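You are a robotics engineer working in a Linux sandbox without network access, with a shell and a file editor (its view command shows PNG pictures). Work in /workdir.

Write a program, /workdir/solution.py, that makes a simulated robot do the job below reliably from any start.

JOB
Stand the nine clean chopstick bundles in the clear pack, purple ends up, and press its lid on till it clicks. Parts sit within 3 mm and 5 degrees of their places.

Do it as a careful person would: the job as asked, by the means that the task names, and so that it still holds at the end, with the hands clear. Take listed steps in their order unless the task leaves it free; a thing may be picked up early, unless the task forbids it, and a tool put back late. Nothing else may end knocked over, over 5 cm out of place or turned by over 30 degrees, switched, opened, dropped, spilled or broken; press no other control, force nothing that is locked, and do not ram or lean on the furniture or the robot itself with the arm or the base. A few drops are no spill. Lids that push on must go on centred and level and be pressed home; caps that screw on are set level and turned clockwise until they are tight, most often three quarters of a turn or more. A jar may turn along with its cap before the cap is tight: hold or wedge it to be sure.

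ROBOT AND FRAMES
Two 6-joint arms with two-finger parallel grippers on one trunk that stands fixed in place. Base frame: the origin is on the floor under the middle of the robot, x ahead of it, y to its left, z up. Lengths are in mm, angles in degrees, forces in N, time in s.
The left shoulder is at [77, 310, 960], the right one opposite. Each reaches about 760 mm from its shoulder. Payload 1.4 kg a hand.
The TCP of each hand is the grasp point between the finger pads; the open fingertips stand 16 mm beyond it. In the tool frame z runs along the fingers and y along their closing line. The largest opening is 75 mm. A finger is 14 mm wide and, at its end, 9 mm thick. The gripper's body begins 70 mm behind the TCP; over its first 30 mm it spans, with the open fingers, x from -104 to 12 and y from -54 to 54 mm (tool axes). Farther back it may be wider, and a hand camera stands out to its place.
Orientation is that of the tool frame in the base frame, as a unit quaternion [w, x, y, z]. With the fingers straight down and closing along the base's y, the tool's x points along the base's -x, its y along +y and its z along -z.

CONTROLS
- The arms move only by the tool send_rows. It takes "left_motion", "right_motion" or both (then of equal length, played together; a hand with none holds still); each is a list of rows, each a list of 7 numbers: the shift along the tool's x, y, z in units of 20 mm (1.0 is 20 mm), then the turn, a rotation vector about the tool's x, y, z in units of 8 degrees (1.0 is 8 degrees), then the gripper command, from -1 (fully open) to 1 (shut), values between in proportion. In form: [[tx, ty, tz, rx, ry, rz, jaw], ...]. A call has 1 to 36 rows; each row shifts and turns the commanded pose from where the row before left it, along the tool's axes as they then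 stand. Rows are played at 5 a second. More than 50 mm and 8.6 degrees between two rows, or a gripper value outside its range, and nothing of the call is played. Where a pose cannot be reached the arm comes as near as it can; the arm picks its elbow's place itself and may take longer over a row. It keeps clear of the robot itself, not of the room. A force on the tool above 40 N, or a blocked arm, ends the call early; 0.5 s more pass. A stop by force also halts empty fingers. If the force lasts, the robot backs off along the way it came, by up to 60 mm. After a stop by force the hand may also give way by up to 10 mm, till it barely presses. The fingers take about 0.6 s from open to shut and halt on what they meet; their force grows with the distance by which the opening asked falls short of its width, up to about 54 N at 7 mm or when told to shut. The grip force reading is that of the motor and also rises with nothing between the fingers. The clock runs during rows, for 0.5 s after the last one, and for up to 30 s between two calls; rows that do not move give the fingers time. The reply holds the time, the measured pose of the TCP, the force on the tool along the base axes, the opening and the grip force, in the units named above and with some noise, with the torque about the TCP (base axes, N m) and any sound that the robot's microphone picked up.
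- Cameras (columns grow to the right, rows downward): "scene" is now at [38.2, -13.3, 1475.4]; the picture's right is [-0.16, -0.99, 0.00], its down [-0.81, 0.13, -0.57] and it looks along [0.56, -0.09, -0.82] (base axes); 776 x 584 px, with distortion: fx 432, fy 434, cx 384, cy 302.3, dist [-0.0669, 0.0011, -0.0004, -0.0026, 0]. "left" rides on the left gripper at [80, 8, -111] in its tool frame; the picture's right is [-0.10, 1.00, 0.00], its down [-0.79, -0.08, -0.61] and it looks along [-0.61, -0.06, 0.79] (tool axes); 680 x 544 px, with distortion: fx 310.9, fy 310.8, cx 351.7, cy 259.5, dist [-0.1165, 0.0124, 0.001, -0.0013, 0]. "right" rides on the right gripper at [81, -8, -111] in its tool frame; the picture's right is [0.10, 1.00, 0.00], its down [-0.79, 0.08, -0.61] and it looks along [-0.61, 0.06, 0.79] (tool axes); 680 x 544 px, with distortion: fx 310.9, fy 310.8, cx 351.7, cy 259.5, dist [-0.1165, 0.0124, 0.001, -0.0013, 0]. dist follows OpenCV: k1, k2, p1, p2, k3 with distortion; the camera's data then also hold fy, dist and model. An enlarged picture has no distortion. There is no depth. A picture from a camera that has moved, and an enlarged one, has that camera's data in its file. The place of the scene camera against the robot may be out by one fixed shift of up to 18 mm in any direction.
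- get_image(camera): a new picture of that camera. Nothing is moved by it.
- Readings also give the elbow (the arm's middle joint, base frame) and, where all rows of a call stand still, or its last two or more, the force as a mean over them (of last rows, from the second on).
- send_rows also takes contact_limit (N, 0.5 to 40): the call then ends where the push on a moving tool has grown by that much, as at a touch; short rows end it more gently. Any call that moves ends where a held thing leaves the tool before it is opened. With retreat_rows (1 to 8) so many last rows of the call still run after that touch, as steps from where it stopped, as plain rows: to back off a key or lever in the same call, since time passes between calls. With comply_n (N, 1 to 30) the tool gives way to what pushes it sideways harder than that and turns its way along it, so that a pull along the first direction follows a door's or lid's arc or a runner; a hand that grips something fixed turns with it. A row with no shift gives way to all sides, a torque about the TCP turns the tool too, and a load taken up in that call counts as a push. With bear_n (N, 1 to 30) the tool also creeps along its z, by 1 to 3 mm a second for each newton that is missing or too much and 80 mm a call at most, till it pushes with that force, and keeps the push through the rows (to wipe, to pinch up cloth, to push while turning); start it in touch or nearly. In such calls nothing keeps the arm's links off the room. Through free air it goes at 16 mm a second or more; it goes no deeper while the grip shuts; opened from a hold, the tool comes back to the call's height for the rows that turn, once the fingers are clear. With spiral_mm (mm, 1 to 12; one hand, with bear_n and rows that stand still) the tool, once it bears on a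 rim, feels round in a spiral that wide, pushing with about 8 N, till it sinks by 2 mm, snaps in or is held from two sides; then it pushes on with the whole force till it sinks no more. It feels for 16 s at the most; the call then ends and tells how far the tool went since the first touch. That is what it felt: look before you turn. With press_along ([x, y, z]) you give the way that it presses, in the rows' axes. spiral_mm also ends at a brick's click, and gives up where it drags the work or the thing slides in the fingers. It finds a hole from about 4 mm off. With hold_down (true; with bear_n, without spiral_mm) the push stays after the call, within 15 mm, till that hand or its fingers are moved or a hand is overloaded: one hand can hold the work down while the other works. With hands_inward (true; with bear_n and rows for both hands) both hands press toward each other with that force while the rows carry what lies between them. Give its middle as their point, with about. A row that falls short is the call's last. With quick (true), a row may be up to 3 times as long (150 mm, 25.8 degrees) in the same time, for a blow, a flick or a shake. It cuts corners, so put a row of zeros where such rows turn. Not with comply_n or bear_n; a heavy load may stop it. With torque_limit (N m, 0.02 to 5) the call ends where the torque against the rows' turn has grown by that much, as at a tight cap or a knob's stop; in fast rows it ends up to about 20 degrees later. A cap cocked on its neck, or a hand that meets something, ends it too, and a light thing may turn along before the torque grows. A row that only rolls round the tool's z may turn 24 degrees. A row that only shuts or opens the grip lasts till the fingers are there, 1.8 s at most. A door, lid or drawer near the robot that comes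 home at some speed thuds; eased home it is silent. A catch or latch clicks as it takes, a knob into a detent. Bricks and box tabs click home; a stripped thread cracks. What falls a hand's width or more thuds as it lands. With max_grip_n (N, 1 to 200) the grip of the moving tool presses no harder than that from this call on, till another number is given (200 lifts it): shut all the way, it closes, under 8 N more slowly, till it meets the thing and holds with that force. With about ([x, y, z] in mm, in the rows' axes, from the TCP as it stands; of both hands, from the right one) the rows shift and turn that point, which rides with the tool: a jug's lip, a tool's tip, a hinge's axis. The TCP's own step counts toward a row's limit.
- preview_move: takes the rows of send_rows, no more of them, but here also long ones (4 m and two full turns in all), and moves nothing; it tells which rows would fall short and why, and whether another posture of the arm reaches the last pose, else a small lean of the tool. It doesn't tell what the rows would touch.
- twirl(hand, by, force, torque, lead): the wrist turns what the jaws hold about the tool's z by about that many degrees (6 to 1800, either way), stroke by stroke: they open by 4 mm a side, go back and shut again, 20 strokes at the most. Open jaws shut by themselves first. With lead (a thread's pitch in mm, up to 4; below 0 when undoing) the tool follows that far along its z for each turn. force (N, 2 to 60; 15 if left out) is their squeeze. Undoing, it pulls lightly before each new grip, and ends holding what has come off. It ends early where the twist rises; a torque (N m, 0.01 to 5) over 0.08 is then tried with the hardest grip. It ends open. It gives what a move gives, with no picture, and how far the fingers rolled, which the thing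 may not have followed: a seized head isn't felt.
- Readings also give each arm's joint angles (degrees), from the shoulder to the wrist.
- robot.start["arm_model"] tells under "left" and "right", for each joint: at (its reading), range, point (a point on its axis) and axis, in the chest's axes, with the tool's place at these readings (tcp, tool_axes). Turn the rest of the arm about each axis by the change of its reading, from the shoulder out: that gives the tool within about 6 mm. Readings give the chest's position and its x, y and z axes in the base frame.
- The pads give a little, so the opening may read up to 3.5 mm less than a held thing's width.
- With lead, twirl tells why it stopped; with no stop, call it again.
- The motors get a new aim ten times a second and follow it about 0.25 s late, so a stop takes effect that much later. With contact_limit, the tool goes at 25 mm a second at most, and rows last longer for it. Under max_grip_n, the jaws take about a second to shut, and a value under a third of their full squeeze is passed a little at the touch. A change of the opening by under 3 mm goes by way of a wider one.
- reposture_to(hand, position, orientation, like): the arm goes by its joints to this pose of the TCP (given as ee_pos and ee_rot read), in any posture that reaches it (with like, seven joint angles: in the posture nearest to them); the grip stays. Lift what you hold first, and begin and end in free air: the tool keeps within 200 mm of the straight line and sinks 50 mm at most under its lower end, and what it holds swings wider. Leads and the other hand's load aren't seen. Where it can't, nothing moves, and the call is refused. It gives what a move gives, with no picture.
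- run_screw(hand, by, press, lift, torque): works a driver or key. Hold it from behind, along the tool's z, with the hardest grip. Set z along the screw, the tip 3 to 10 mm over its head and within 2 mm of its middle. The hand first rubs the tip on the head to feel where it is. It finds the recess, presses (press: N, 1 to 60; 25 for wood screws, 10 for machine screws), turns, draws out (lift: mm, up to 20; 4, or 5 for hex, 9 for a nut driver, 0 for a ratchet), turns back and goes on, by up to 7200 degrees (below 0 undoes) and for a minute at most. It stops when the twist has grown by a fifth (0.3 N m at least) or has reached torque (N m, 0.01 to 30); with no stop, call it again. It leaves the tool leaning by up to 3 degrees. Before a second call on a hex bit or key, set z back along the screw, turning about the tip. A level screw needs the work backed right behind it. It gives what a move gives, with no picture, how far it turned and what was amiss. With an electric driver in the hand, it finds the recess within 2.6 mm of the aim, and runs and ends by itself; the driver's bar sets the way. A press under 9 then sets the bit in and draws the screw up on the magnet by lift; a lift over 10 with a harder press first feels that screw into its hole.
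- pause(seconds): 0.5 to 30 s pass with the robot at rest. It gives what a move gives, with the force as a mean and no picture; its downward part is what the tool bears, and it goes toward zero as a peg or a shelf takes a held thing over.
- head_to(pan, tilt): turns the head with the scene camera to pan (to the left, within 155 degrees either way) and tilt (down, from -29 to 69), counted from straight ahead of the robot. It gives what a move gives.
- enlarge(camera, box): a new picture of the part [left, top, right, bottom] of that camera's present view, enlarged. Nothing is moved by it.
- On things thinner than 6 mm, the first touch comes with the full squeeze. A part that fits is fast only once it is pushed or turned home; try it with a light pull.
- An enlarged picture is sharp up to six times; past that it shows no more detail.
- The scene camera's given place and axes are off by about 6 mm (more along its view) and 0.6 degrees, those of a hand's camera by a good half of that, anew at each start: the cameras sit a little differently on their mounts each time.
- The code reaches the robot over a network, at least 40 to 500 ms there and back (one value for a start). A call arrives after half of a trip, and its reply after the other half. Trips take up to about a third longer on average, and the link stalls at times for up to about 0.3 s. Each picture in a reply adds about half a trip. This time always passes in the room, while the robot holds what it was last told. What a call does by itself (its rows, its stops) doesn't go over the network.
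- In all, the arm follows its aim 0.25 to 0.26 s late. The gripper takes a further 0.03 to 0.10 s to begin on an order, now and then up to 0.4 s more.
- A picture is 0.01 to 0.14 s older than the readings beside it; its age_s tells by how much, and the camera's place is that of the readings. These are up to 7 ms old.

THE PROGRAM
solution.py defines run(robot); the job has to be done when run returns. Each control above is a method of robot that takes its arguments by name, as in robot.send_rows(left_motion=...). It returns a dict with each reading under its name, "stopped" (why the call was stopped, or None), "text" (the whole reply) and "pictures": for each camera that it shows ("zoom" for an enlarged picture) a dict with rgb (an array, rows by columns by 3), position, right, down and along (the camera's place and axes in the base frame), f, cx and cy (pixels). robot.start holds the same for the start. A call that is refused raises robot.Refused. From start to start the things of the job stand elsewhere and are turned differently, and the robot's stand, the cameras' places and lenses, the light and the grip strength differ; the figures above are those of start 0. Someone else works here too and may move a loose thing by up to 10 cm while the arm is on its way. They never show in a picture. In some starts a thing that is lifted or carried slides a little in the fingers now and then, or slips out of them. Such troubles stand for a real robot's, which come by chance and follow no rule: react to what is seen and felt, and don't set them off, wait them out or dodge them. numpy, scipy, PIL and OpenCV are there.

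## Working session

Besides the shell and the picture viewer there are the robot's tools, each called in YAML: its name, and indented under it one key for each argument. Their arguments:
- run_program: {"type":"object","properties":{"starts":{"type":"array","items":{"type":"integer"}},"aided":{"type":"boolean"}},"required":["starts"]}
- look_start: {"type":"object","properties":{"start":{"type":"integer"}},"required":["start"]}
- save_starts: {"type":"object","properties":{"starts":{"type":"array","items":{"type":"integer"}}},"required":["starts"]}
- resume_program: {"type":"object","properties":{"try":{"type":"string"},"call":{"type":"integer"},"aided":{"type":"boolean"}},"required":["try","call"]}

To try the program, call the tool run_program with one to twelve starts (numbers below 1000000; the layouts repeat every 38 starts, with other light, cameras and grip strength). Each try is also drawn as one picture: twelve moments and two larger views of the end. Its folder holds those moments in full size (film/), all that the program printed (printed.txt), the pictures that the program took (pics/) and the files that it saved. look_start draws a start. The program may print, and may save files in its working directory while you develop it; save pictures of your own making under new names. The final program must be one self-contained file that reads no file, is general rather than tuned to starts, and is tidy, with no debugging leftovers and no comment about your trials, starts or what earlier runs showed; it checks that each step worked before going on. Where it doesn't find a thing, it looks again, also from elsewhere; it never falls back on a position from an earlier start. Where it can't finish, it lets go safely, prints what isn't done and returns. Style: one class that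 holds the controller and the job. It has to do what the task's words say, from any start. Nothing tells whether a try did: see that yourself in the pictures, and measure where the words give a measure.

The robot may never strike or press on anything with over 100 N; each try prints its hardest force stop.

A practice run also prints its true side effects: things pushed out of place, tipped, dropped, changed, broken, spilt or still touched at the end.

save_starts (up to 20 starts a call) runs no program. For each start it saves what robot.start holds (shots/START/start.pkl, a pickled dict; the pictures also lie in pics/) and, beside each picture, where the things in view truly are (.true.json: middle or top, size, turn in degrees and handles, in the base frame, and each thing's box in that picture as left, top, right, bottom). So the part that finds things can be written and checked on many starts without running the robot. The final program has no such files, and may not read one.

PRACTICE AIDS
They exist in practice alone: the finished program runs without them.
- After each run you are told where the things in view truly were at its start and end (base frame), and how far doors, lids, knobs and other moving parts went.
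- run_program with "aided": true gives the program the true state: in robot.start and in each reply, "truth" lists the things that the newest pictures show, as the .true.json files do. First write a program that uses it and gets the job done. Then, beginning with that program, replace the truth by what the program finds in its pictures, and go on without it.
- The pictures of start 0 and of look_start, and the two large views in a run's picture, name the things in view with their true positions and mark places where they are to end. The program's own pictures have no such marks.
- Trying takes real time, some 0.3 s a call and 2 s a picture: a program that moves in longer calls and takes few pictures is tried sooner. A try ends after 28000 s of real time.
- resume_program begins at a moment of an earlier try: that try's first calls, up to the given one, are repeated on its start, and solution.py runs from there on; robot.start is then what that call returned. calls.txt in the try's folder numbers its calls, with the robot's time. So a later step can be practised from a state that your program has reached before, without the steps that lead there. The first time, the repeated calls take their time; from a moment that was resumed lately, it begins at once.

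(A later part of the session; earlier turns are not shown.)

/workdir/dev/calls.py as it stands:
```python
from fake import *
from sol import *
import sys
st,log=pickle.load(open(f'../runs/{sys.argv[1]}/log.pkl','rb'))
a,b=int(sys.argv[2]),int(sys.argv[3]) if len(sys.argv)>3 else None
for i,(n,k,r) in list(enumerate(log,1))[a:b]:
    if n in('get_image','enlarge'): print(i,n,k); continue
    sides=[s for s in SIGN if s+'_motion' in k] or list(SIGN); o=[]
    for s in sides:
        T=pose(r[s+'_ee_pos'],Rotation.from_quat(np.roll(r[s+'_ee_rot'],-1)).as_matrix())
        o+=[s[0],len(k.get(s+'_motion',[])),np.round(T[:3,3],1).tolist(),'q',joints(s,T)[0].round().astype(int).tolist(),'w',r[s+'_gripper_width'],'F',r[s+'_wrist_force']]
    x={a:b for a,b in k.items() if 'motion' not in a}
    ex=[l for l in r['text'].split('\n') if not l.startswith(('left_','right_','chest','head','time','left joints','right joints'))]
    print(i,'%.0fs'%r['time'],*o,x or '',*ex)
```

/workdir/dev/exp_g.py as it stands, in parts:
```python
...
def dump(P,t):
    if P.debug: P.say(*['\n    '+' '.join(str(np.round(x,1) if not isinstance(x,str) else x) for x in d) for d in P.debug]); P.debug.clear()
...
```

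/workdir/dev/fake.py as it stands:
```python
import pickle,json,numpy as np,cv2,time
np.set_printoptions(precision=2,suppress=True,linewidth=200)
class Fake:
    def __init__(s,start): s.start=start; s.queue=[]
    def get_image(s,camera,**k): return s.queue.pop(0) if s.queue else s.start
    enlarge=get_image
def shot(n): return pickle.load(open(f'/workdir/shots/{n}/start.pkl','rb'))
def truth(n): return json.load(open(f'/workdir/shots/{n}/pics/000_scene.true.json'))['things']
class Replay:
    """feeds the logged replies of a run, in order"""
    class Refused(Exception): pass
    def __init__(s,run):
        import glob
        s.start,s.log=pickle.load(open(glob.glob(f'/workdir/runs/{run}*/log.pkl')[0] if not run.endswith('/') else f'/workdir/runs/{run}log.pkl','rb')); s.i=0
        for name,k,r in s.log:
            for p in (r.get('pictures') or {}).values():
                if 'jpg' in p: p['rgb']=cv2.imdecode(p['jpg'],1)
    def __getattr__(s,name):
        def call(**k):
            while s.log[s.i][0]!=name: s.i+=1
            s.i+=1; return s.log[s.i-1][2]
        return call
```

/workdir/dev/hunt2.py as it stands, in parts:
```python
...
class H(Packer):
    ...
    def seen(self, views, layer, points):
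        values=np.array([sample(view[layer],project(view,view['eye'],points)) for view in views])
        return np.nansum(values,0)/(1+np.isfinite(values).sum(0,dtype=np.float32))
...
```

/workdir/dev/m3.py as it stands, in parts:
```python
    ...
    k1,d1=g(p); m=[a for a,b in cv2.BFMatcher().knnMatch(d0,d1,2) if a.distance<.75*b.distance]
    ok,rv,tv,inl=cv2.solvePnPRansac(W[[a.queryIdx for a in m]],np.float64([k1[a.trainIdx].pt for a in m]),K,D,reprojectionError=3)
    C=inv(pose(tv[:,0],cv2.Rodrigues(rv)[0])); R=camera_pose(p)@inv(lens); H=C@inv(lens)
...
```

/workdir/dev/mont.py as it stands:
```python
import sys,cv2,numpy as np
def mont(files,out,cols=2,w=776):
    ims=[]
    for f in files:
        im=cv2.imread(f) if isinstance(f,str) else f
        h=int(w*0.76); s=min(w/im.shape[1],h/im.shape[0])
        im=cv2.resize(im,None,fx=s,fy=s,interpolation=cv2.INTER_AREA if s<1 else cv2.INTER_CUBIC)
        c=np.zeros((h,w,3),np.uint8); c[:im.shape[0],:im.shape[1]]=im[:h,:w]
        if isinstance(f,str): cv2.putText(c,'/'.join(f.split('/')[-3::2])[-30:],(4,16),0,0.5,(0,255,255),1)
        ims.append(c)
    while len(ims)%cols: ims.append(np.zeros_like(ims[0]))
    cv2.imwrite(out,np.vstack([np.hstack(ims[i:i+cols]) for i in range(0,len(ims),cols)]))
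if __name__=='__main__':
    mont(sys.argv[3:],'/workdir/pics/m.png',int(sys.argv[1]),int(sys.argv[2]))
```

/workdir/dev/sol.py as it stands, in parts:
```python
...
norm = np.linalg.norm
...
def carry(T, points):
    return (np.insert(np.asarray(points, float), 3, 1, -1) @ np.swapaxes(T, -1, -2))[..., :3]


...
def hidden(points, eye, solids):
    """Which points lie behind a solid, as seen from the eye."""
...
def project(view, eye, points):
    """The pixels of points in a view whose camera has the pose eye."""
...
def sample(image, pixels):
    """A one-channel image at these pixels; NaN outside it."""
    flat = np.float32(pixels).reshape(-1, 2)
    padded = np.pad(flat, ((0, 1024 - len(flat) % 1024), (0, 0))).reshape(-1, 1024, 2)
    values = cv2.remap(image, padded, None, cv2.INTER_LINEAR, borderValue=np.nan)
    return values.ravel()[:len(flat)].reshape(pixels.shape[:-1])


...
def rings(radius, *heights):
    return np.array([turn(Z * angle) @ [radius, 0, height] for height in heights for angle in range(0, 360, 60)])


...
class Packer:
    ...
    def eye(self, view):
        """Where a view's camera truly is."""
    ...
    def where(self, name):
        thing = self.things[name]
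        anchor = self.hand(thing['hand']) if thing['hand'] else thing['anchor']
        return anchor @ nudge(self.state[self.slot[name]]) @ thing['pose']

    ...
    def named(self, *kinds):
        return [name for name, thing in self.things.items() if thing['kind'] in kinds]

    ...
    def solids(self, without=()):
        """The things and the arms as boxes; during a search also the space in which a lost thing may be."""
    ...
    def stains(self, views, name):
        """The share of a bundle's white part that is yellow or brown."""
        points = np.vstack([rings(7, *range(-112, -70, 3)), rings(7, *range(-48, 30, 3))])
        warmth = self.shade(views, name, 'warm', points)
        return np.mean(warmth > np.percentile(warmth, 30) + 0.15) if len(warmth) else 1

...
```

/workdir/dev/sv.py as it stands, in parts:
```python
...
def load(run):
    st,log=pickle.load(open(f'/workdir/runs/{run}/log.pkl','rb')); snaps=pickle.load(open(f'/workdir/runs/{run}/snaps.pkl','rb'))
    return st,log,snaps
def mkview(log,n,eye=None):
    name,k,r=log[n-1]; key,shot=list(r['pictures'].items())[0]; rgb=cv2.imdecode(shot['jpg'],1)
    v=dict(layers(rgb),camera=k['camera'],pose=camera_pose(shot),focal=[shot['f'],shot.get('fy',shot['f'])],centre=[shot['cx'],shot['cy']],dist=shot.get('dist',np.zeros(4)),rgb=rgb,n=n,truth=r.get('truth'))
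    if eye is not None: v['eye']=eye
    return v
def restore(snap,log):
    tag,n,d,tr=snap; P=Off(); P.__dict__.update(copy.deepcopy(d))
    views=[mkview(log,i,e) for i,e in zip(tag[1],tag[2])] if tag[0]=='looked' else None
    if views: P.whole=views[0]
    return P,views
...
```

```bash
cd /workdir/dev; export OMP_NUM_THREADS=1 OPENBLAS_NUM_THREADS=1; python3 calls.py 028_start33 690 716 | cut -c1-230; python3 rm.py 028_start33 703; ls ../runs/028_start33 ../runs/028_start33/film
```

```text
691 1685s r 17 [240.8, -474.8, 1032.2] q [-44, -10, 102, 71, 2, -6] w 3.6 F [-0.2, 0.5, -0.5] 
692 1717s r 3 [240.3, -475.2, 1032.1] q [-44, -10, 102, 71, 2, -5] w 52.2 F [-0.1, 0.4, 0.0] 
693 1723s r 26 [544.9, -251.0, 825.3] q [-4, 56, 60, 66, 43, -98] w 52.2 F [-1.3, -0.1, 0.4] 
694 get_image {'camera': 'right'}
695 1725s r 4 [548.8, -243.8, 790.6] q [-3, 61, 60, 63, 44, -98] w 52.2 F [1.3, -0.7, -0.1] 
696 1726s r 1 [542.8, -242.9, 778.8] q [-3, 61, 63, 60, 44, -97] w 52.2 F [0.2, -0.4, -0.1] 
697 1726s r 1 [540.1, -243.4, 778.9] q [-3, 61, 63, 60, 44, -97] w 52.2 F [0.4, 0.0, -1.0] 
698 1727s r 1 [541.3, -242.8, 781.3] q [-3, 61, 63, 61, 44, -98] w 52.2 F [0.1, 0.8, -1.0] 
699 1729s r 3 [551.9, -243.5, 773.2] q [-3, 61, 63, 57, 44, -97] w 52.2 F [1.2, -0.5, 0.2] 
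700 1729s r 1 [544.9, -243.3, 756.5] q [-3, 63, 63, 57, 44, -98] w 52.2 F [-1.9, 1.1, 1.6] 
701 1731s r 3 [565.4, -246.6, 758.8] q [-4, 63, 63, 52, 44, -97] w 23.6 F [3.5, -0.3, 1.4] 
702 1732s r 4 [542.9, -243.9, 804.7] q [-3, 59, 61, 64, 44, -97] w 23.6 F [1.3, -0.8, -0.4] 
703 1736s r 19 [538.8, -287.1, 930.1] q [14, 42, 65, 64, -24, -73] w 23.7 F [-1.5, -5.9, -2.0]  stops so far: 1 stopped in row 12 (right hand): the arm was blocked (hand on something outside); the commanded pose is now the measure
704 1738s l 3 [252.5, 472.1, 1024.5] q [42, -7, 101, 71, -1, 6] w 37.7 F [-0.8, -0.5, -0.3]  stops so far: 1
705 1739s r 5 [541.4, -281.3, 963.8] q [14, 43, 56, 73, -20, -73] w 23.7 F [1.3, 0.5, -0.8]  stops so far: 1
706 1746s r 24 [436.2, -243.6, 789.7] q [8, 20, 141, -25, -3, 13] w 23.7 F [0.0, -0.8, 0.3]  stops so far: 1
707 1748s r 5 [428.6, -262.9, 766.3] q [7, 25, 143, -30, -5, 9] w 23.7 F [0.4, 0.9, -0.6]  stops so far: 1
708 1750s r 5 [428.2, -269.3, 750.9] q [6, 29, 143, -34, -6, 8] w 23.7 F [0.0, 0.4, 0.3]  stops so far: 1
709 1751s r 3 [429.9, -269.1, 751.9] q [6, 29, 143, -35, -6, 8] w 41.9 F [1.3, 0.4, 0.5]  stops so far: 1
710 1753s r 8 [425.5, -275.0, 815.4] q [5, 13, 142, -17, -5, 8] w 41.9 F [-0.6, 0.3, -1.2]  stops so far: 1
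711 1754s r 3 [425.6, -275.0, 815.4] q [5, 13, 142, -17, -5, 8] w 41.9 F [0.1, 0.5, -1.2]  stops so far: 1
712 1759s r 19 [244.8, -466.8, 993.5] q [-45, -8, 108, 66, 6, -5] w 41.9 F [0.6, -0.3, -0.1]  stops so far: 1
713 1760s l 3 [252.5, 472.1, 1024.5] q [42, -7, 101, 71, -1, 6] w 37.7 F [0.2, -0.2, -0.2]  stops so far: 1
714 1761s r 3 [244.8, -466.9, 993.6] q [-45, -8, 108, 66, 6, -5] w 41.9 F [0.4, 0.5, -0.4]  stops so far: 1
715 enlarge {'camera': 'scene', 'box': [365, 183, 495, 280]}
716 get_image {'camera': 'scene'}
pack [ 494.9  -144.02  740.25] 8
2 [ 571. -215.  825.] [  0.  57.  58.  64.  41. -94.] hand-static -2 arm-static 55 hand-other 615 arm-other 537
4 [ 586. -174.  857.] [  8.  54.  55.  62.  31. -88.] hand-static -14 arm-static 0 hand-other 575 arm-other 505
6 [ 588. -146.  875.] [ 14.  51.  56.  58.  19. -82.] hand-static -10 arm-static -1 hand-other 539 arm-other 477
8 [ 582. -126.  887.] [ 20.  48.  59.  54.   7. -75.] hand-static -9 arm-static 7 hand-other 507 arm-other 453
10 [ 569. -107.  899.] [ 26.  45.  64.  50.  -4. -67.] hand-static -10 arm-static 14 hand-other 470 arm-other 431
12 [546. -81. 914.] [ 33.  42.  69.  46. -16. -57.] hand-static 3 arm-static 43 hand-other 413 arm-other 400
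14 [513. -45. 933.] [ 40.  39.  73.  43. -26. -46.] hand-static 18 arm-static 95 hand-other 347 arm-other 358
16 [490. -21. 945.] [ 45.  37.  75.  42. -30. -39.] hand-static 45 arm-static 131 hand-other 309 arm-other 323
18 [485. -16. 947.] [ 46.  36.  75.  42. -31. -37.] hand-static 51 arm-static 138 hand-other 302 arm-other 315
19 [485. -16. 947.] [ 46.  36.  75.  42. -31. -37.] hand-static 51 arm-static 138 hand-other 302 arm-other 315
../runs/028_start33:
calls.txt
film
film.png
log.pkl
notes.txt
o_005.jpg
o_006.jpg
o_007.jpg
o_008.jpg
o_009.jpg
o_012.jpg
o_014.jpg
o_016.jpg
o_018.jpg
o_022.jpg
o_024.jpg
o_026.jpg
o_028.jpg
o_032.jpg
o_041.jpg
o_043.jpg
o_054.jpg
o_056.jpg
o_063.jpg
o_064.jpg
o_082.jpg
o_094.jpg
o_097.jpg
o_099.jpg
o_101.jpg
o_103.jpg
o_107.jpg
o_109.jpg
o_111.jpg
o_113.jpg
o_117.jpg
o_124.jpg
o_126.jpg
o_134.jpg
o_135.jpg
o_154.jpg
o_162.jpg
o_164.jpg
o_172.jpg
o_174.jpg
o_182.jpg
o_183.jpg
o_196.jpg
o_197.jpg
o_219.jpg
o_227.jpg
o_229.jpg
o_237.jpg
o_239.jpg
o_247.jpg
o_248.jpg
o_268.jpg
o_278.jpg
o_281.jpg
o_294.jpg
o_297.jpg
o_299.jpg
o_301.jpg
o_303.jpg
o_307.jpg
o_309.jpg
o_311.jpg
o_313.jpg
o_317.jpg
o_327.jpg
o_329.jpg
o_337.jpg
o_339.jpg
o_347.jpg
o_348.jpg
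o_368.jpg
o_382.jpg
o_385.jpg
o_387.jpg
o_389.jpg
o_391.jpg
o_395.jpg
o_397.jpg
o_399.jpg
o_401.jpg
o_405.jpg
o_413.jpg
o_415.jpg
o_423.jpg
o_425.jpg
o_437.jpg
o_440.jpg
o_442.jpg
o_444.jpg
o_446.jpg
o_450.jpg
o_452.jpg
o_454.jpg
o_456.jpg
o_460.jpg
o_468.jpg
o_470.jpg
o_480.jpg
o_481.jpg
o_502.jpg
o_510.jpg
o_512.jpg
o_519.jpg
o_520.jpg
o_535.jpg
o_536.jpg
o_557.jpg
o_571.jpg
o_574.jpg
o_576.jpg
o_578.jpg
o_580.jpg
o_584.jpg
o_586.jpg
o_588.jpg
o_590.jpg
o_594.jpg
o_604.jpg
o_606.jpg
o_614.jpg
o_615.jpg
o_636.jpg
o_642.jpg
o_645.jpg
o_647.jpg
o_649.jpg
o_651.jpg
o_655.jpg
o_657.jpg
o_659.jpg
o_661.jpg
o_665.jpg
o_671.jpg
o_674.jpg
o_676.jpg
o_678.jpg
o_680.jpg
o_684.jpg
o_686.jpg
o_688.jpg
o_690.jpg
o_694.jpg
o_719.jpg
o_721.jpg
o_723.jpg
o_725.jpg
o_729.jpg
o_731.jpg
o_733.jpg
o_735.jpg
o_742.jpg
o_744.jpg
o_746.jpg
o_748.jpg
o_752.jpg
o_754.jpg
o_756.jpg
o_758.jpg
o_765.jpg
o_767.jpg
o_769.jpg
o_771.jpg
o_775.jpg
pics
printed.txt
snaps.pkl
solution.py

../runs/028_start33/film:
00_0s.png
01_49s.png
02_137s.png
03_216s.png
04_363s.png
05_575s.png
06_850s.png
07_1050s.png
08_1263s.png
09_1516s.png
10_1723s.png
11_1916s.png
```

```bash
cd /workdir/dev; export OMP_NUM_THREADS=1 OPENBLAS_NUM_THREADS=1; cat > shot.py <<'E'
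from sv import *
from mont import mont
run=sys.argv[1]; st,log,snaps=load(run); ims=[]
for n in map(int,sys.argv[4:]):
    name,k,r=log[n-1]; s=list(r['pictures'].values())[0]; im=cv2.imdecode(s['jpg'],1)[...,::-1].copy(); cv2.putText(im,'%d %s'%(n,k['camera']),(5,25),0,0.8,(0,255,255),2); ims.append(im)
mont(ims,'/workdir/pics/m.png',int(sys.argv[2]),int(sys.argv[3]))
E
python3 shot.py 028_start33 3 520 635 715 739 694 716 665
```

```text
Traceback (most recent call last):
  File "/workdir/dev/shot.py", line 5, in <module>
    name,k,r=log[n-1]; s=list(r['pictures'].values())[0]; im=cv2.imdecode(s['jpg'],1)[...,::-1].copy(); cv2.putText(im,'%d %s'%(n,k['camera']),(5,25),0,0.8,(0,255,255),2); ims.append(im)
                         ~~~~~~~~~~~~~~~~~~~~~~~~~~~~^^^
IndexError: list index out of range
```

```bash
cd /workdir/dev; python3 calls.py 028_start33 626 640 | cut -c1-150;  python3 calls.py 028_start33 735 742 | cut -c1-150
```

```text
627 1504s l 9 [458.6, -148.2, 1068.2] q [-35, 35, 81, -22, -55, 1] w 23.8 F [-0.2, -1.0, 0.2] 
628 1506s l 7 [461.2, -151.1, 1017.7] q [-35, 39, 85, -29, -55, 1] w 23.8 F [-0.9, 0.5, 0.6] 
629 1508s l 6 [460.1, -150.8, 1004.0] q [-35, 40, 87, -32, -55, 1] w 23.8 F [0.1, 0.9, 1.5] 
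630 1510s l 3 [459.6, -151.6, 1002.1] q [-36, 40, 87, -32, -55, 1] w 44.9 F [-0.2, 0.4, 0.6] 
631 1511s l 3 [460.8, -125.3, 1033.7] q [-33, 35, 88, -27, -58, 1] w 44.9 F [1.7, -1.1, -0.3] 
632 1516s l 25 [256.1, 475.1, 1024.7] q [42, -7, 100, 70, -1, 6] w 44.9 F [-0.1, 0.2, 1.1] 
633 enlarge {'camera': 'scene', 'box': [385, 181, 515, 279]}
634 1521s r 3 [242.7, -476.3, 1033.3] q [-44, -10, 101, 71, 2, -5] w 53.0 F [-0.2, -0.2, -0.2] 
635 1527s r 25 [543.4, -248.0, 830.3] q [-3, 55, 62, 65, 42, -97] w 53.0 F [-1.6, 0.2, 0.1] 
636 get_image {'camera': 'right'}
637 1528s l 3 [255.7, 475.0, 1024.5] q [42, -7, 100, 70, -1, 6] w 44.9 F [0.6, 0.5, 0.6] 
638 1530s r 3 [543.4, -247.8, 830.3] q [-3, 55, 62, 65, 42, -97] w 53.0 F [-1.2, -0.1, -0.4] 
639 1531s r 5 [538.9, -265.9, 873.0] q [-5, 55, 52, 79, 42, -100] w 53.0 F [1.2, -0.5, -0.5] 
640 1537s r 26 [237.9, -476.3, 1033.3] q [-45, -10, 101, 71, 2, -6] w 53.0 F [0.0, -0.1, 0.2] 
736 1813s r 17 [246.9, -468.3, 999.4] q [-45, -8, 107, 67, 6, -6] w 3.6 F [-0.6, 0.2, 1.2]  stops so far: 1
737 1814s l 3 [253.4, 471.9, 1023.5] q [41, -7, 101, 70, -1, 6] w 38.3 F [0.0, 0.9, -1.2]  stops so far: 1
738 1816s r 3 [246.4, -468.2, 999.3] q [-45, -8, 107, 67, 6, -5] w 38.5 F [1.0, 0.4, 0.0]  stops so far: 1
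739 get_image {'camera': 'scene'}
740 1817s l 3 [253.3, 471.9, 1023.5] q [41, -7, 101, 70, -1, 6] w 4.8 F [0.6, -0.4, -0.6]  stops so far: 1
741 1822s l 21 [349.5, 23.5, 954.4] q [-46, 15, 95, 47, 13, -29] w 4.8 F [-1.0, 0.9, 0.1]  stops so far: 1
742 get_image {'camera': 'left'}
```

```bash
cd /workdir/dev; export OMP_NUM_THREADS=1 OPENBLAS_NUM_THREADS=1; python3 shot.py 028_start33 3 520 633 715 716 636 665 694
```

```text
(no output)
```

View /workdir/pics/m.png

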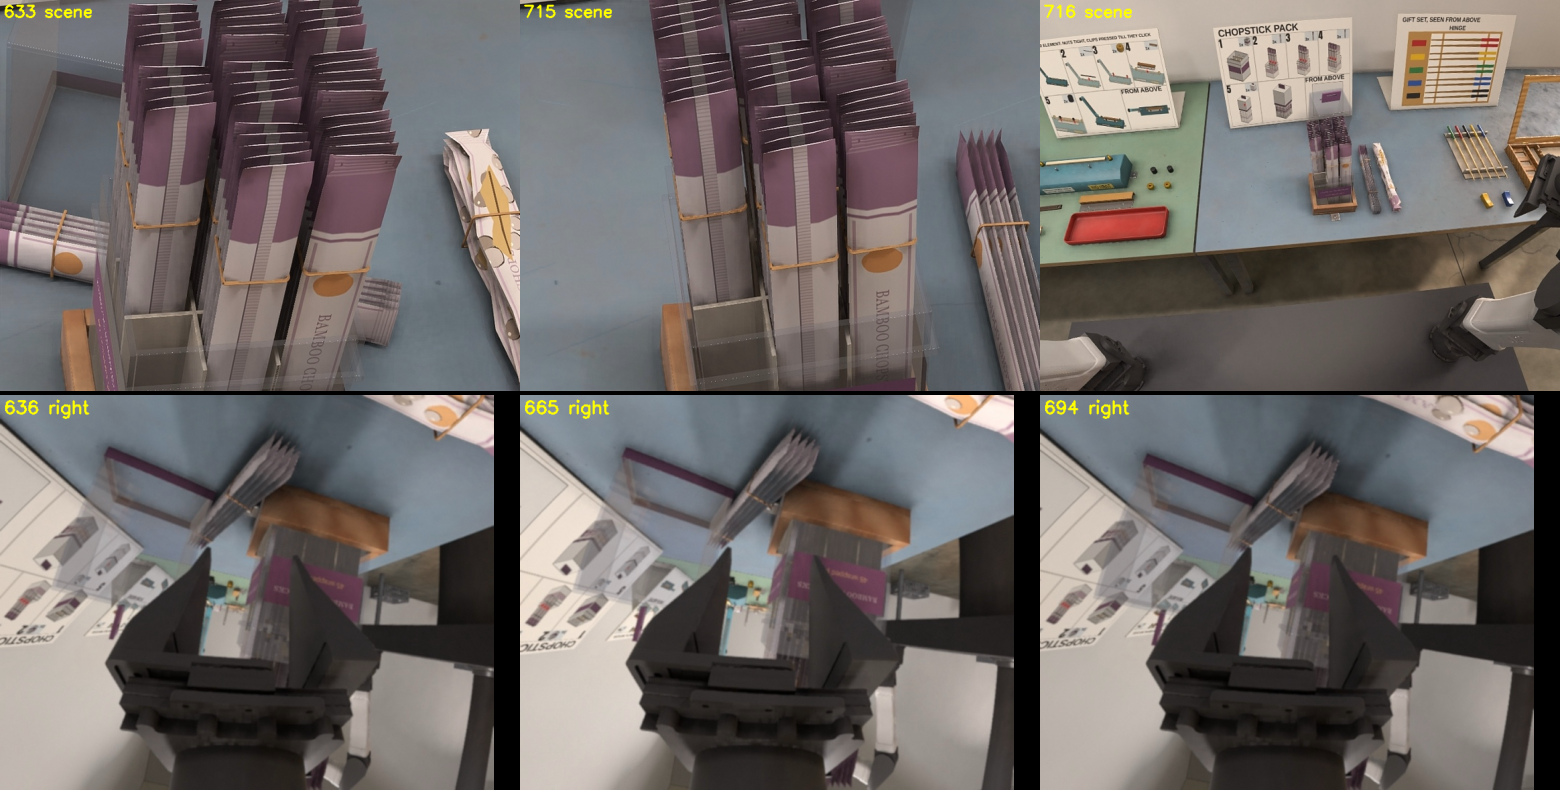

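```bash
cd /workdir/dev; export OMP_NUM_THREADS=1 OPENBLAS_NUM_THREADS=1; grep -v "measure" ../runs/028_start26/notes.txt | cut -c1-170 | head -70; cat h2.py
```

```text
29     lid lid [171.   -8.9   0.2] z [  0.  -0. 100.]
29     bundle 2 spoilt [  49.1 -170.3   12.7] z [-100.    0.    0.]
29 surveyed 9 + 0
163 >>> DROP bundle 0 [ 40.5  68.2 296.7] [-0.  0.  1.]
163 >>> Setback: dropped.
188     lid lid [170.9  -8.9   0. ] z [  0.  -0. 100.]
188     bundle 0 bundle [-45.4 180.5  31.6] z [-21.  97.  15.]
188     bundle 2 spoilt [  48.9 -170.2   12.5] z [-100.    0.    0.]
188 surveyed 7 + 2
264 >>> Setback: the bundle is not seen in the hand.
268 >>> DROP bundle 6 [-76.2 108.8 356.7] [-1.   0.3  0.2]
268 >>> Setback: dropped.
293     lid lid [170.8  -9.    0.1] z [  0.  -0. 100.]
293     bundle 2 spoilt [  48.8 -170.2   12.5] z [-100.    0.    0.]
293 surveyed 5 + 3
397 >>> DROP bundle 7 [ 91.  -58.3 375.5] [0.6 0.3 0.7]
397 >>> Setback: dropped.
422     lid lid [170.9  -9.    0.2] z [  0.  -0. 100.]
422     bundle 0 bundle [  52.2 -193.5   12.2] z [-100.   -3.   -0.]
422     bundle 1 bundle [ 83.4 -56.7  24.3] z [ 11.  98. -14.]
422 surveyed 4 + 5
425 >>> Setback: the bundle is not where it was.
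451     lid lid [171.1  -9.3   0.1] z [  0.  -0. 100.]
451     bundle 0 bundle [  52.  -193.5   12.3] z [-100.   -3.   -0.]
451     bundle 1 bundle [ 82.3 -57.4  25.8] z [ 13.  98. -17.]
451 surveyed 4 + 5
454 >>> Setback: the bundle is not where it was.
479     lid lid [171.2  -9.4   0.1] z [  0.  -0. 100.]
479     bundle 0 bundle [  52.  -193.5   12.3] z [-100.   -3.   -0.]
479     bundle 1 bundle [ 84.2 -56.7  22.3] z [  9.  99. -11.]
479 surveyed 4 + 5
618 >>> DROP bundle 9 [   2.2 -390.6   67.3] [-1.  -0.1 -0. ]
618 >>> Setback: dropped.
643     lid lid [182.5 -10.7   0.1] z [  0.  -0. 100.]
643     bundle 0 bundle [  -0.9 -378.8   11.8] z [-99. -13.   0.]
643 surveyed 1 + 8
694 >>> DROP lid [184.2  28.9 100.1] [ 0.1 -0.3  1. ]
694 >>> Setback: dropped.
718     lid lid [165.  129.7  51.8] z [92. 40. -0.]
718 surveyed 0 + 9
720 >>> Setback: no hand reaches the lid.
744     lid lid [164.9 129.6  51.7] z [91. 41.  0.]
744 surveyed 0 + 9
746 >>> Setback: no hand reaches the lid.
770     lid lid [165.  129.3  51.7] z [91. 41.  0.]
770 surveyed 0 + 9
772 >>> Setback: no hand reaches the lid.
796     lid lid [165.  129.6  51.6] z [91. 41.  0.]
796 surveyed 0 + 9
798 >>> Setback: no hand reaches the lid.
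822     lid lid [165.  129.8  51.5] z [91. 41.  0.]
822 surveyed 0 + 9
824 >>> Setback: no hand reaches the lid.
848     lid lid [164.8 129.4  51.5] z [91. 41.  0.]
848 surveyed 0 + 9
850 >>> Setback: no hand reaches the lid.
874     lid lid [164.9 129.5  51.5] z [91. 41.  0.]
874 surveyed 0 + 9
876 >>> Setback: no hand reaches the lid.
879 >>> Not done: 9 of nine bundles stand in the pack, and the lid is not home.
from sv import *
from multiprocessing import Pool
import glob
def cases(run):
    st,log,snaps=load(run); out=[]; last=None
    for i,s in enumerate(snaps):
        if s[0][0]=='looked' and i:
            tr=sorted({tuple(t['centre']) for n in s[0][1] for t in log[n-1][2].get('truth',[]) if t['name'] in('chopstick bundle','clear lid')})
            if tr!=last or not tr: out.append((run,i))
            last=tr
    return out
def one(a):
    run,i=a; st,log,snaps=load(run); P,views=restore(snaps[i],log); P.look_around=lambda:views; o=[]
    tr={tuple(t['centre']):t for v in views for t in v['truth'] or []}
    tp=[t['centre'] for e in log for t in e[2].get('truth') or [] if t['name']=='clear pack']
    pk=P.where('pack')[:3,3]; off=np.r_[pk[:2]-tp[0][:2],0] if tp else 0*pk
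    old={n:id(t) for n,t in P.things.items()}; keep=dict(P.things); cand=P.candidates
    def cands(clues,kind,count):
        C=np.array(list(cand(clues,kind,count))); v=P.likeness(partial(evidence,clues),kind,pk,C); g=grain(clues,C)*(kind!='lid'); k=np.argsort(-v-g)[:3]
        o.append('   %s cands '%kind+' | '.join('%s %.2f%+.2f'%((C[j,:3,3]-pk).round().astype(int).tolist(),v[j],g[j]) for j in k)); return C
    P.candidates=cands; t0=time.time(); P.survey()
    for n in P.named('lid','bundle','spoilt'):
        if id(P.things[n])!=old.get(n):
            T=thing_solids(P.things[n]['kind'],P.where(n))[0][0]; c=T[:3,3]-off+(T[:3,2]*16 if n=='lid' else 0); z=T[:3,2]
            t=min(tr.values(),key=lambda t:norm(c-t['centre'])) if tr else dict(centre=c,name='',tilt=0,yaw=0)
            o.append('  %s %s %s err %s tilt %d/%d yaw %d/%d'%(P.things[n]['kind'],t['name'][:3],(T[:3,3]-pk).round(),(c-t['centre']).round(),np.degrees(np.arccos(z[2])),t['tilt'],(np.degrees(np.arctan2(z[1],z[0]))+90)%180,t['yaw']%180)+(' stains %.2f'%P.stains(views,n) if n!='lid' else ''))
    print(run,i,'call',snaps[i][1],'%.0fs'%(time.time()-t0),len(P.named('bundle','standing')),'lid' in P.things,'\n'+'\n'.join(o),flush=True)
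if __name__=='__main__':
    A=[]
    for a in sys.argv[1:]:
        if ':' in a: A.append((a.split(':')[0],int(a.split(':')[1])))
        else: A+=[c for r in sorted(glob.glob('/workdir/runs/'+a+'*')) for c in cases(r.split('/')[-1])]
    Pool(2).map(one,A,1)
```

```bash
cd /workdir/dev; export OMP_NUM_THREADS=1 OPENBLAS_NUM_THREADS=1; cat > st1.py <<'E'
from sv import *
import glob
from multiprocessing import Pool
def one(run):
    try: st,log,snaps=load(run)
    except Exception as e: return []
    out=[]; seen=set()
    for i,s in enumerate(snaps[:-1]):
        if s[0][0]=='looked' and snaps[i+1][0][0]=='surveyed':
            P0,views=restore(s,log); P,_=restore(snaps[i+1],log); P.searching=False
            for n in P.named('bundle','spoilt'):
                key=tuple((P.where(n)[:2,3]/25).round())
                if (P.things[n].get('stray') or P.things[n]['kind']=='spoilt') and key not in seen:
                    seen.add(key); T=P.where(n); rel=T[:3,3]-P.where('pack')[:3,3]
                    sp=norm(rel[:2]-[50,-178])<22 and T[0,2]<-0.95
                    per=[]
                    for v in views:
                        zs=np.arange(-112,76,3.); pts=rings(7,*zs); W=carry(T,pts); eye=P.eye(v); vis=~hidden(W,eye[:3,3],P.solids(without=[n])); px=project(v,eye,W)
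                        rgb=np.stack([sample(np.float32(v['rgb'][...,c]),px) for c in range(3)],-1); rgb[~vis]=np.nan; per.append(rgb.reshape(len(zs),6,3))
                    out.append((run,i,n,sp,rel,np.array(per),P.stains(views,n)))
    return out
if __name__=='__main__':
    runs=[r.split('/')[-1] for r in sorted(glob.glob('../runs/02[5-9]*')+glob.glob('../runs/03*'))]
    D=sum(Pool(2).map(one,runs,1),[]); pickle.dump(D,open('/tmp/st1.pkl','wb'))
    print(len(D)); print('spoilt',sorted(round(d[-1],2) for d in D if d[3])); print('clean',sorted(round(d[-1],2) for d in D if not d[3]))
E
time python3 st1.py | sed 's/np.float64//g; s/[()]//g'
```

```text
57
spoilt [0.26, 0.27, 0.32, 0.33, 0.35, 0.36, 0.37, 0.37, 0.38, 0.38, 0.39, 0.44]
clean [0.0, 0.0, 0.0, 0.0, 0.0, 0.01, 0.01, 0.01, 0.02, 0.02, 0.02, 0.02, 0.02, 0.02, 0.03, 0.04, 0.04, 0.04, 0.04, 0.05, 0.06, 0.06, 0.07, 0.08, 0.08, 0.09, 0.09, 0.11, 0.12, 0.12, 0.15, 0.17, 0.17, 0.17, 0.18, 0.19, 0.21, 0.22, 0.26, 0.26, 0.29, 0.33, 0.41, 0.42, 0.42]
real	0m27.347s
user	0m46.776s
sys	0m1.992s
```

```bash
cd /workdir/dev; export OMP_NUM_THREADS=1 OPENBLAS_NUM_THREADS=1; cat > st2.py <<'E'
import pickle,numpy as np,cv2,warnings
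warnings.simplefilter('ignore')
D=pickle.load(open('/tmp/st1.pkl','rb')); zs=np.arange(-112,76,3.)
D.sort(key=lambda d:(-d[3],-d[-1]))
rows=[]
for d in D[:30]:
    a=d[5]  # views, z, ring, rgb
    im=np.nan_to_num(a.transpose(1,0,2,3).reshape(len(zs),-1,3)); im=np.pad(im,((0,0),(0,56-im.shape[1]),(0,0)))
    im=cv2.resize(np.uint8(im[...,::-1]),None,fx=3,fy=4,interpolation=0); cv2.putText(im,'%s %s %.2f'%(d[0][1:].replace('_start',':'),'S' if d[3] else 'c',d[-1]),(2,14),0,0.45,(0,255,0),1); rows.append(im)
cv2.imwrite('/workdir/pics/m.png',np.vstack([np.hstack(rows[i:i+10]) for i in range(0,30,10)]))
for d in D[:22]: print(d[0],d[1],d[2],d[3],d[4].round(),round(d[-1],2))
E
python3 st2.py
```

```text
Traceback (most recent call last):
  File "/workdir/dev/st2.py", line 4, in <module>
    D.sort(key=lambda d:(-d[3],-d[-1]))
    ~~~~~~^^^^^^^^^^^^^^^^^^^^^^^^^^^^^
  File "/workdir/dev/st2.py", line 4, in <lambda>
    D.sort(key=lambda d:(-d[3],-d[-1]))
                         ^^^^^
TypeError: The numpy boolean negative, the `-` operator, is not supported, use the `~` operator or the logical_not function instead.
```

View /workdir/pics/m.png

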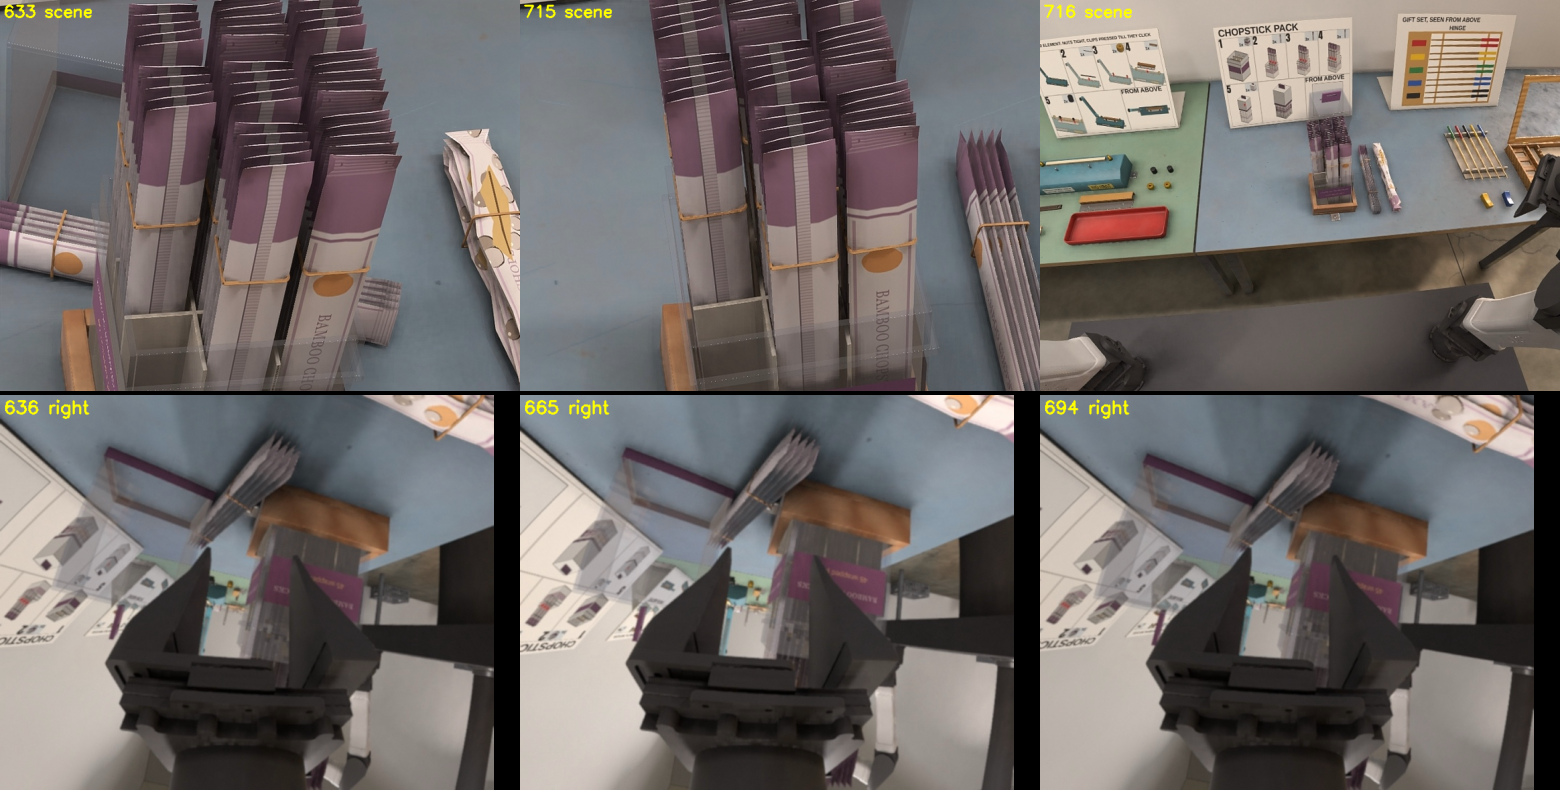

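```bash
cd /workdir/dev; sed -i 's/(-d\[3\],/(not d[3],/' st2.py; python3 st2.py
```

```text
028_start26 0 bundle 2 True [  49. -170.   13.] 0.44
027_start0 0 bundle 5 True [  49. -171.   12.] 0.39
028_start21 0 bundle 6 True [  51. -170.   12.] 0.38
028_start1 0 bundle 9 True [  49. -170.   12.] 0.38
027_start21 0 bundle 6 True [  51. -170.   12.] 0.37
028_start33 0 bundle 9 True [  49. -170.   12.] 0.37
027_start33 0 bundle 9 True [  49. -170.   12.] 0.36
028_start23 0 bundle 9 True [  47. -172.   12.] 0.35
028_start16 0 bundle 7 True [  49. -171.   12.] 0.33
028_start2 0 bundle 8 True [  47. -171.   12.] 0.32
028_start7 0 bundle 7 True [  48. -171.   12.] 0.27
027_start7 0 bundle 7 True [  48. -171.   12.] 0.26
027_start33 4 bundle 0 False [-43. 254.  12.] 0.42
028_start33 4 bundle 1 False [99.  4. 15.] 0.42
028_start33 2 bundle 3 False [-41. 152.  13.] 0.41
028_start26 12 bundle 0 False [  -1. -379.   12.] 0.33
028_start7 4 bundle 0 False [184. 108.  12.] 0.29
028_start1 4 bundle 0 False [-31. 185.  14.] 0.26
028_start23 6 bundle 3 False [ -19. -114.   12.] 0.26
028_start7 8 bundle 0 False [223.  71.  12.] 0.22
028_start21 6 bundle 1 False [97. 61. 84.] 0.21
027_start21 2 bundle 0 False [192. 114.  12.] 0.19
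```

View /workdir/pics/m.png

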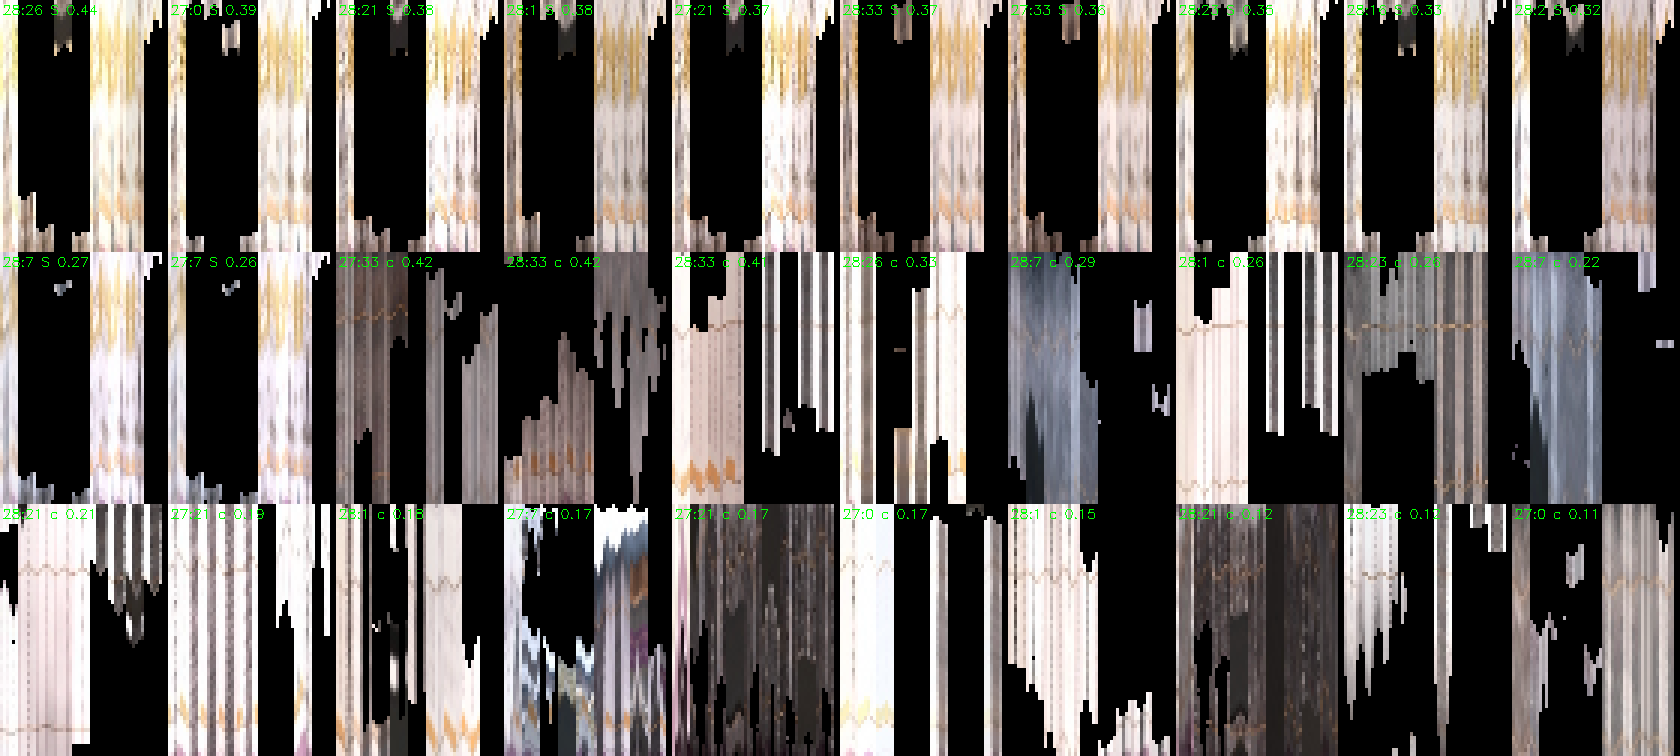

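```bash
cd /workdir/dev; cat > st3.py <<'E'
import pickle,numpy as np,cv2,warnings
warnings.simplefilter('ignore')
D=pickle.load(open('/tmp/st1.pkl','rb')); zs=np.arange(-112,76,3.)
for name,f in {'warm':lambda l:np.clip((l[...,0]-l[...,2])*2.5,-0.6,0.5),'wood':lambda l:np.clip(np.minimum(l[...,0]-l[...,1],l[...,1]-l[...,2])*4-0.3,0,1),'gb':lambda l:(l[...,1]-l[...,2])*2.5}.items():
  for pc,th in((30,0.15),(50,0.15),(50,0.25),(30,0.25)):
    r=[]
    for d in D:
        w=f(np.log(d[5]+12))[:,zs<30].reshape(len(d[5]),-1); s=[]
        for v in w:
            v=v[np.isfinite(v)]
            if len(v)>60: s+=list(v>np.percentile(v,pc)+th)
        r.append((d[3] or (d[0]=='028_start26' and d[1]==12),np.mean(s)))
    print(name,pc,th,'S',np.round(sorted(v for k,v in r if k)[:5],2),'c',np.round(sorted(v for k,v in r if not k)[-7:],2))
E
python3 st3.py
```

```text
warm 30 0.15 S [0.27 0.29 0.34 0.35 0.37] c [0.12 0.14 0.14 0.15 0.17 0.17 0.2 ]
warm 50 0.15 S [0.08 0.13 0.23 0.23 0.23] c [0.07 0.07 0.07 0.08 0.1  0.13 0.13]
warm 50 0.25 S [0.   0.   0.   0.06 0.06] c [0.03 0.03 0.05 0.05 0.06 0.07 0.07]
warm 30 0.25 S [0.08 0.08 0.21 0.24 0.26] c [0.04 0.05 0.06 0.07 0.09 0.09 0.1 ]
wood 30 0.15 S [0.   0.06 0.09 0.1  0.1 ] c [0.01 0.01 0.01 0.02 0.02 0.03 0.04]
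wood 50 0.15 S [0.   0.05 0.09 0.1  0.1 ] c [0.01 0.01 0.01 0.02 0.02 0.03 0.04]
wood 50 0.25 S [0.   0.01 0.04 0.04 0.04] c [0.   0.   0.01 0.01 0.01 0.01 0.04]
wood 30 0.25 S [0.   0.01 0.04 0.04 0.04] c [0.   0.   0.01 0.01 0.01 0.01 0.04]
gb 30 0.15 S [0.04 0.29 0.29 0.29 0.29] c [0.04 0.05 0.06 0.08 0.08 0.18 0.24]
gb 50 0.15 S [0.01 0.25 0.26 0.26 0.26] c [0.03 0.03 0.04 0.05 0.06 0.1  0.14]
gb 50 0.25 S [0.   0.2  0.21 0.21 0.21] c [0.01 0.01 0.01 0.02 0.02 0.02 0.04]
gb 30 0.25 S [0.   0.23 0.23 0.23 0.23] c [0.02 0.02 0.02 0.02 0.02 0.06 0.16]
```

```bash
cd /workdir/dev; export OMP_NUM_THREADS=1 OPENBLAS_NUM_THREADS=1; cat ../runs/028_start23/printed.txt; awk '$1>=385 && $1<=470' ../runs/028_start23/notes.txt | cut -c1-150 | grep -v "\] ck"; python3 calls.py 028_start23 402 430 | cut -c1-130
```

```text
[134] DROP bundle 0 [ 31.6 232.5 133.2] [-1.  -0.1  0.2]
[134] Setback: dropped.
[238] DROP bundle 6 [107.7 -16.4 323.4] [-0.5 -0.2  0.8]
[238] Setback: dropped.
[415] Setback: the left hand missed.
[429] Setback: the left hand missed.
[635] Setback: the bundle does not go into its cell.
[745] DROP bundle 8 [-33.6  -1.1 288.9] [ 0. -0.  1.]
[745] Setback: dropped.
[789] DROP bundle 7 [162.7  36.6 266.9] [ 0.6 -0.4  0.7]
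[789] Setback: dropped.
[856] Setback: the lid is not where it was.
[886] Setback: the lid is not where it was.
[930] Setback: the lid is not where it was.
[1034] Done: nine bundles stand in the pack and the lid has clicked home.
398 measure ['right', 'scene'] bundle 3 ba3 cu9 moved [ 0.3 -0.1 -1.1 -0.   0.3  0. ]
408 measure ['left', 'scene'] bundle 3 ba9 cu9 moved [-0.  -0.5  1.3  0.8 -0.   0. ]
415 >>> Setback: the left hand missed.
422 measure ['left', 'scene'] bundle 3 ba8 moved [ 0.1  1.1  0.2 -1.   0.  -0. ]
429 >>> Setback: the left hand missed.
436 measure ['left', 'scene'] bundle 3 ba9 cu9 moved [ 0.1  0.2 -0.3  1.   0.  -0. ]
448 measure ['right', 'scene'] bundle 3 ba8 cu7 to0 moved [-2.3 -2.4  2.3  0.9 -0.3  0.1]
448 measure ['right', 'scene'] bundle 3 ba9 cu9 to0 moved [-8.  -2.4  3.5  0.9  3.2  0.1]
457 measure ['right', 'scene'] bundle 3 ba8 bo7 cu6 fo0 to6 moved [-0.5  2.2  1.1  0.5  0.2 -0.1]
403 953s l 3 [316.7, 305.9, 937.8] q [28, -4, 128, 50, -53, 43] w 54.8 F [0.1, -0.1, -0.1] 
404 957s l 16 [244.5, 480.4, 1032.0] q [43, -9, 101, 70, 1, 8] w 54.8 F [-1.1, -0.6, -0.8] 
405 960s r 7 [428.0, 238.8, 952.1] q [53, 50, 57, 17, 2, 42] w 24.2 F [-1.0, -2.0, -0.5] 
406 enlarge {'camera': 'scene', 'box': [164, 287, 293, 384]}
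407 964s l 16 [472.8, 275.4, 1033.5] q [13, 23, 75, 64, -52, 25] w 60.0 F [-1.1, -1.0, -0.5] 
408 get_image {'camera': 'left'}
409 968s l 5 [498.3, 236.3, 1015.7] q [8, 24, 80, 49, -51, 15] w 60.0 F [-2.4, 3.2, 2.5] 
410 968s l 1 [497.1, 233.5, 1007.6] q [7, 24, 81, 48, -51, 14] w 60.0 F [-2.0, 2.9, 2.4] 
411 969s l 1 [497.4, 232.7, 1007.1] q [7, 24, 81, 48, -50, 14] w 59.9 F [-0.6, 3.6, 2.5] 
412 970s l 1 [497.4, 232.0, 1004.5] q [7, 24, 82, 48, -50, 14] w 59.9 F [0.2, 4.6, 3.4] 
413 972s l 3 [494.5, 226.0, 1000.2] q [6, 24, 82, 48, -50, 14] w 0.0 F [-1.0, 1.9, 2.5] 
414 973s l 3 [497.6, 230.8, 989.4] q [6, 25, 82, 48, -47, 15] w 59.7 F [-0.3, 2.2, 0.6] 
415 975s l 6 [472.4, 263.1, 1007.1] q [11, 24, 78, 61, -50, 23] w 59.5 F [-0.4, -0.2, 0.1] 
416 976s l 3 [472.5, 263.1, 1007.2] q [11, 24, 78, 61, -50, 23] w 59.5 F [-0.2, -1.1, 0.2] 
417 978s l 4 [456.6, 288.7, 1065.9] q [15, 25, 64, 79, -51, 30] w 59.5 F [-1.6, -1.7, -1.1] 
418 981s l 16 [245.7, 481.4, 1033.3] q [42, -8, 100, 71, 1, 8] w 59.5 F [0.7, -0.5, 0.6] 
419 985s r 7 [431.4, 230.7, 944.1] q [54, 51, 55, 22, -6, 37] w 23.9 F [-0.7, -1.1, 0.4] 
420 enlarge {'camera': 'scene', 'box': [175, 286, 304, 383]}
421 989s l 17 [469.9, 276.2, 1024.4] q [16, 22, 82, 58, -61, 28] w 59.5 F [-0.9, -1.5, -0.6] 
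422 get_image {'camera': 'left'}
423 992s l 5 [499.7, 234.9, 1006.4] q [10, 23, 88, 38, -60, 14] w 59.5 F [-0.6, 3.4, 1.0] 
424 993s l 1 [499.0, 232.3, 1000.5] q [9, 22, 90, 36, -58, 14] w 59.5 F [1.2, 5.1, 1.9] 
425 994s l 1 [498.5, 231.7, 999.7] q [9, 22, 90, 37, -58, 14] w 59.2 F [0.3, 5.9, 0.6] 
426 994s l 1 [498.1, 231.3, 999.5] q [9, 22, 89, 37, -58, 15] w 59.2 F [1.3, 5.9, 0.7] 
427 996s l 3 [491.0, 222.7, 998.6] q [8, 22, 89, 39, -58, 15] w 0.0 F [0.3, 3.9, 1.1] 
428 998s l 3 [496.6, 232.7, 994.7] q [9, 22, 90, 38, -56, 15] w 59.7 F [1.4, 7.1, -0.7] 
429 999s l 6 [466.3, 259.7, 1011.7] q [13, 22, 85, 56, -60, 27] w 59.7 F [0.6, 0.6, -1.5] 
430 1000s l 3 [466.3, 259.8, 1011.8] q [13, 22, 85, 56, -60, 27] w 59.7 F [1.0, -1.2, -1.1] 
```

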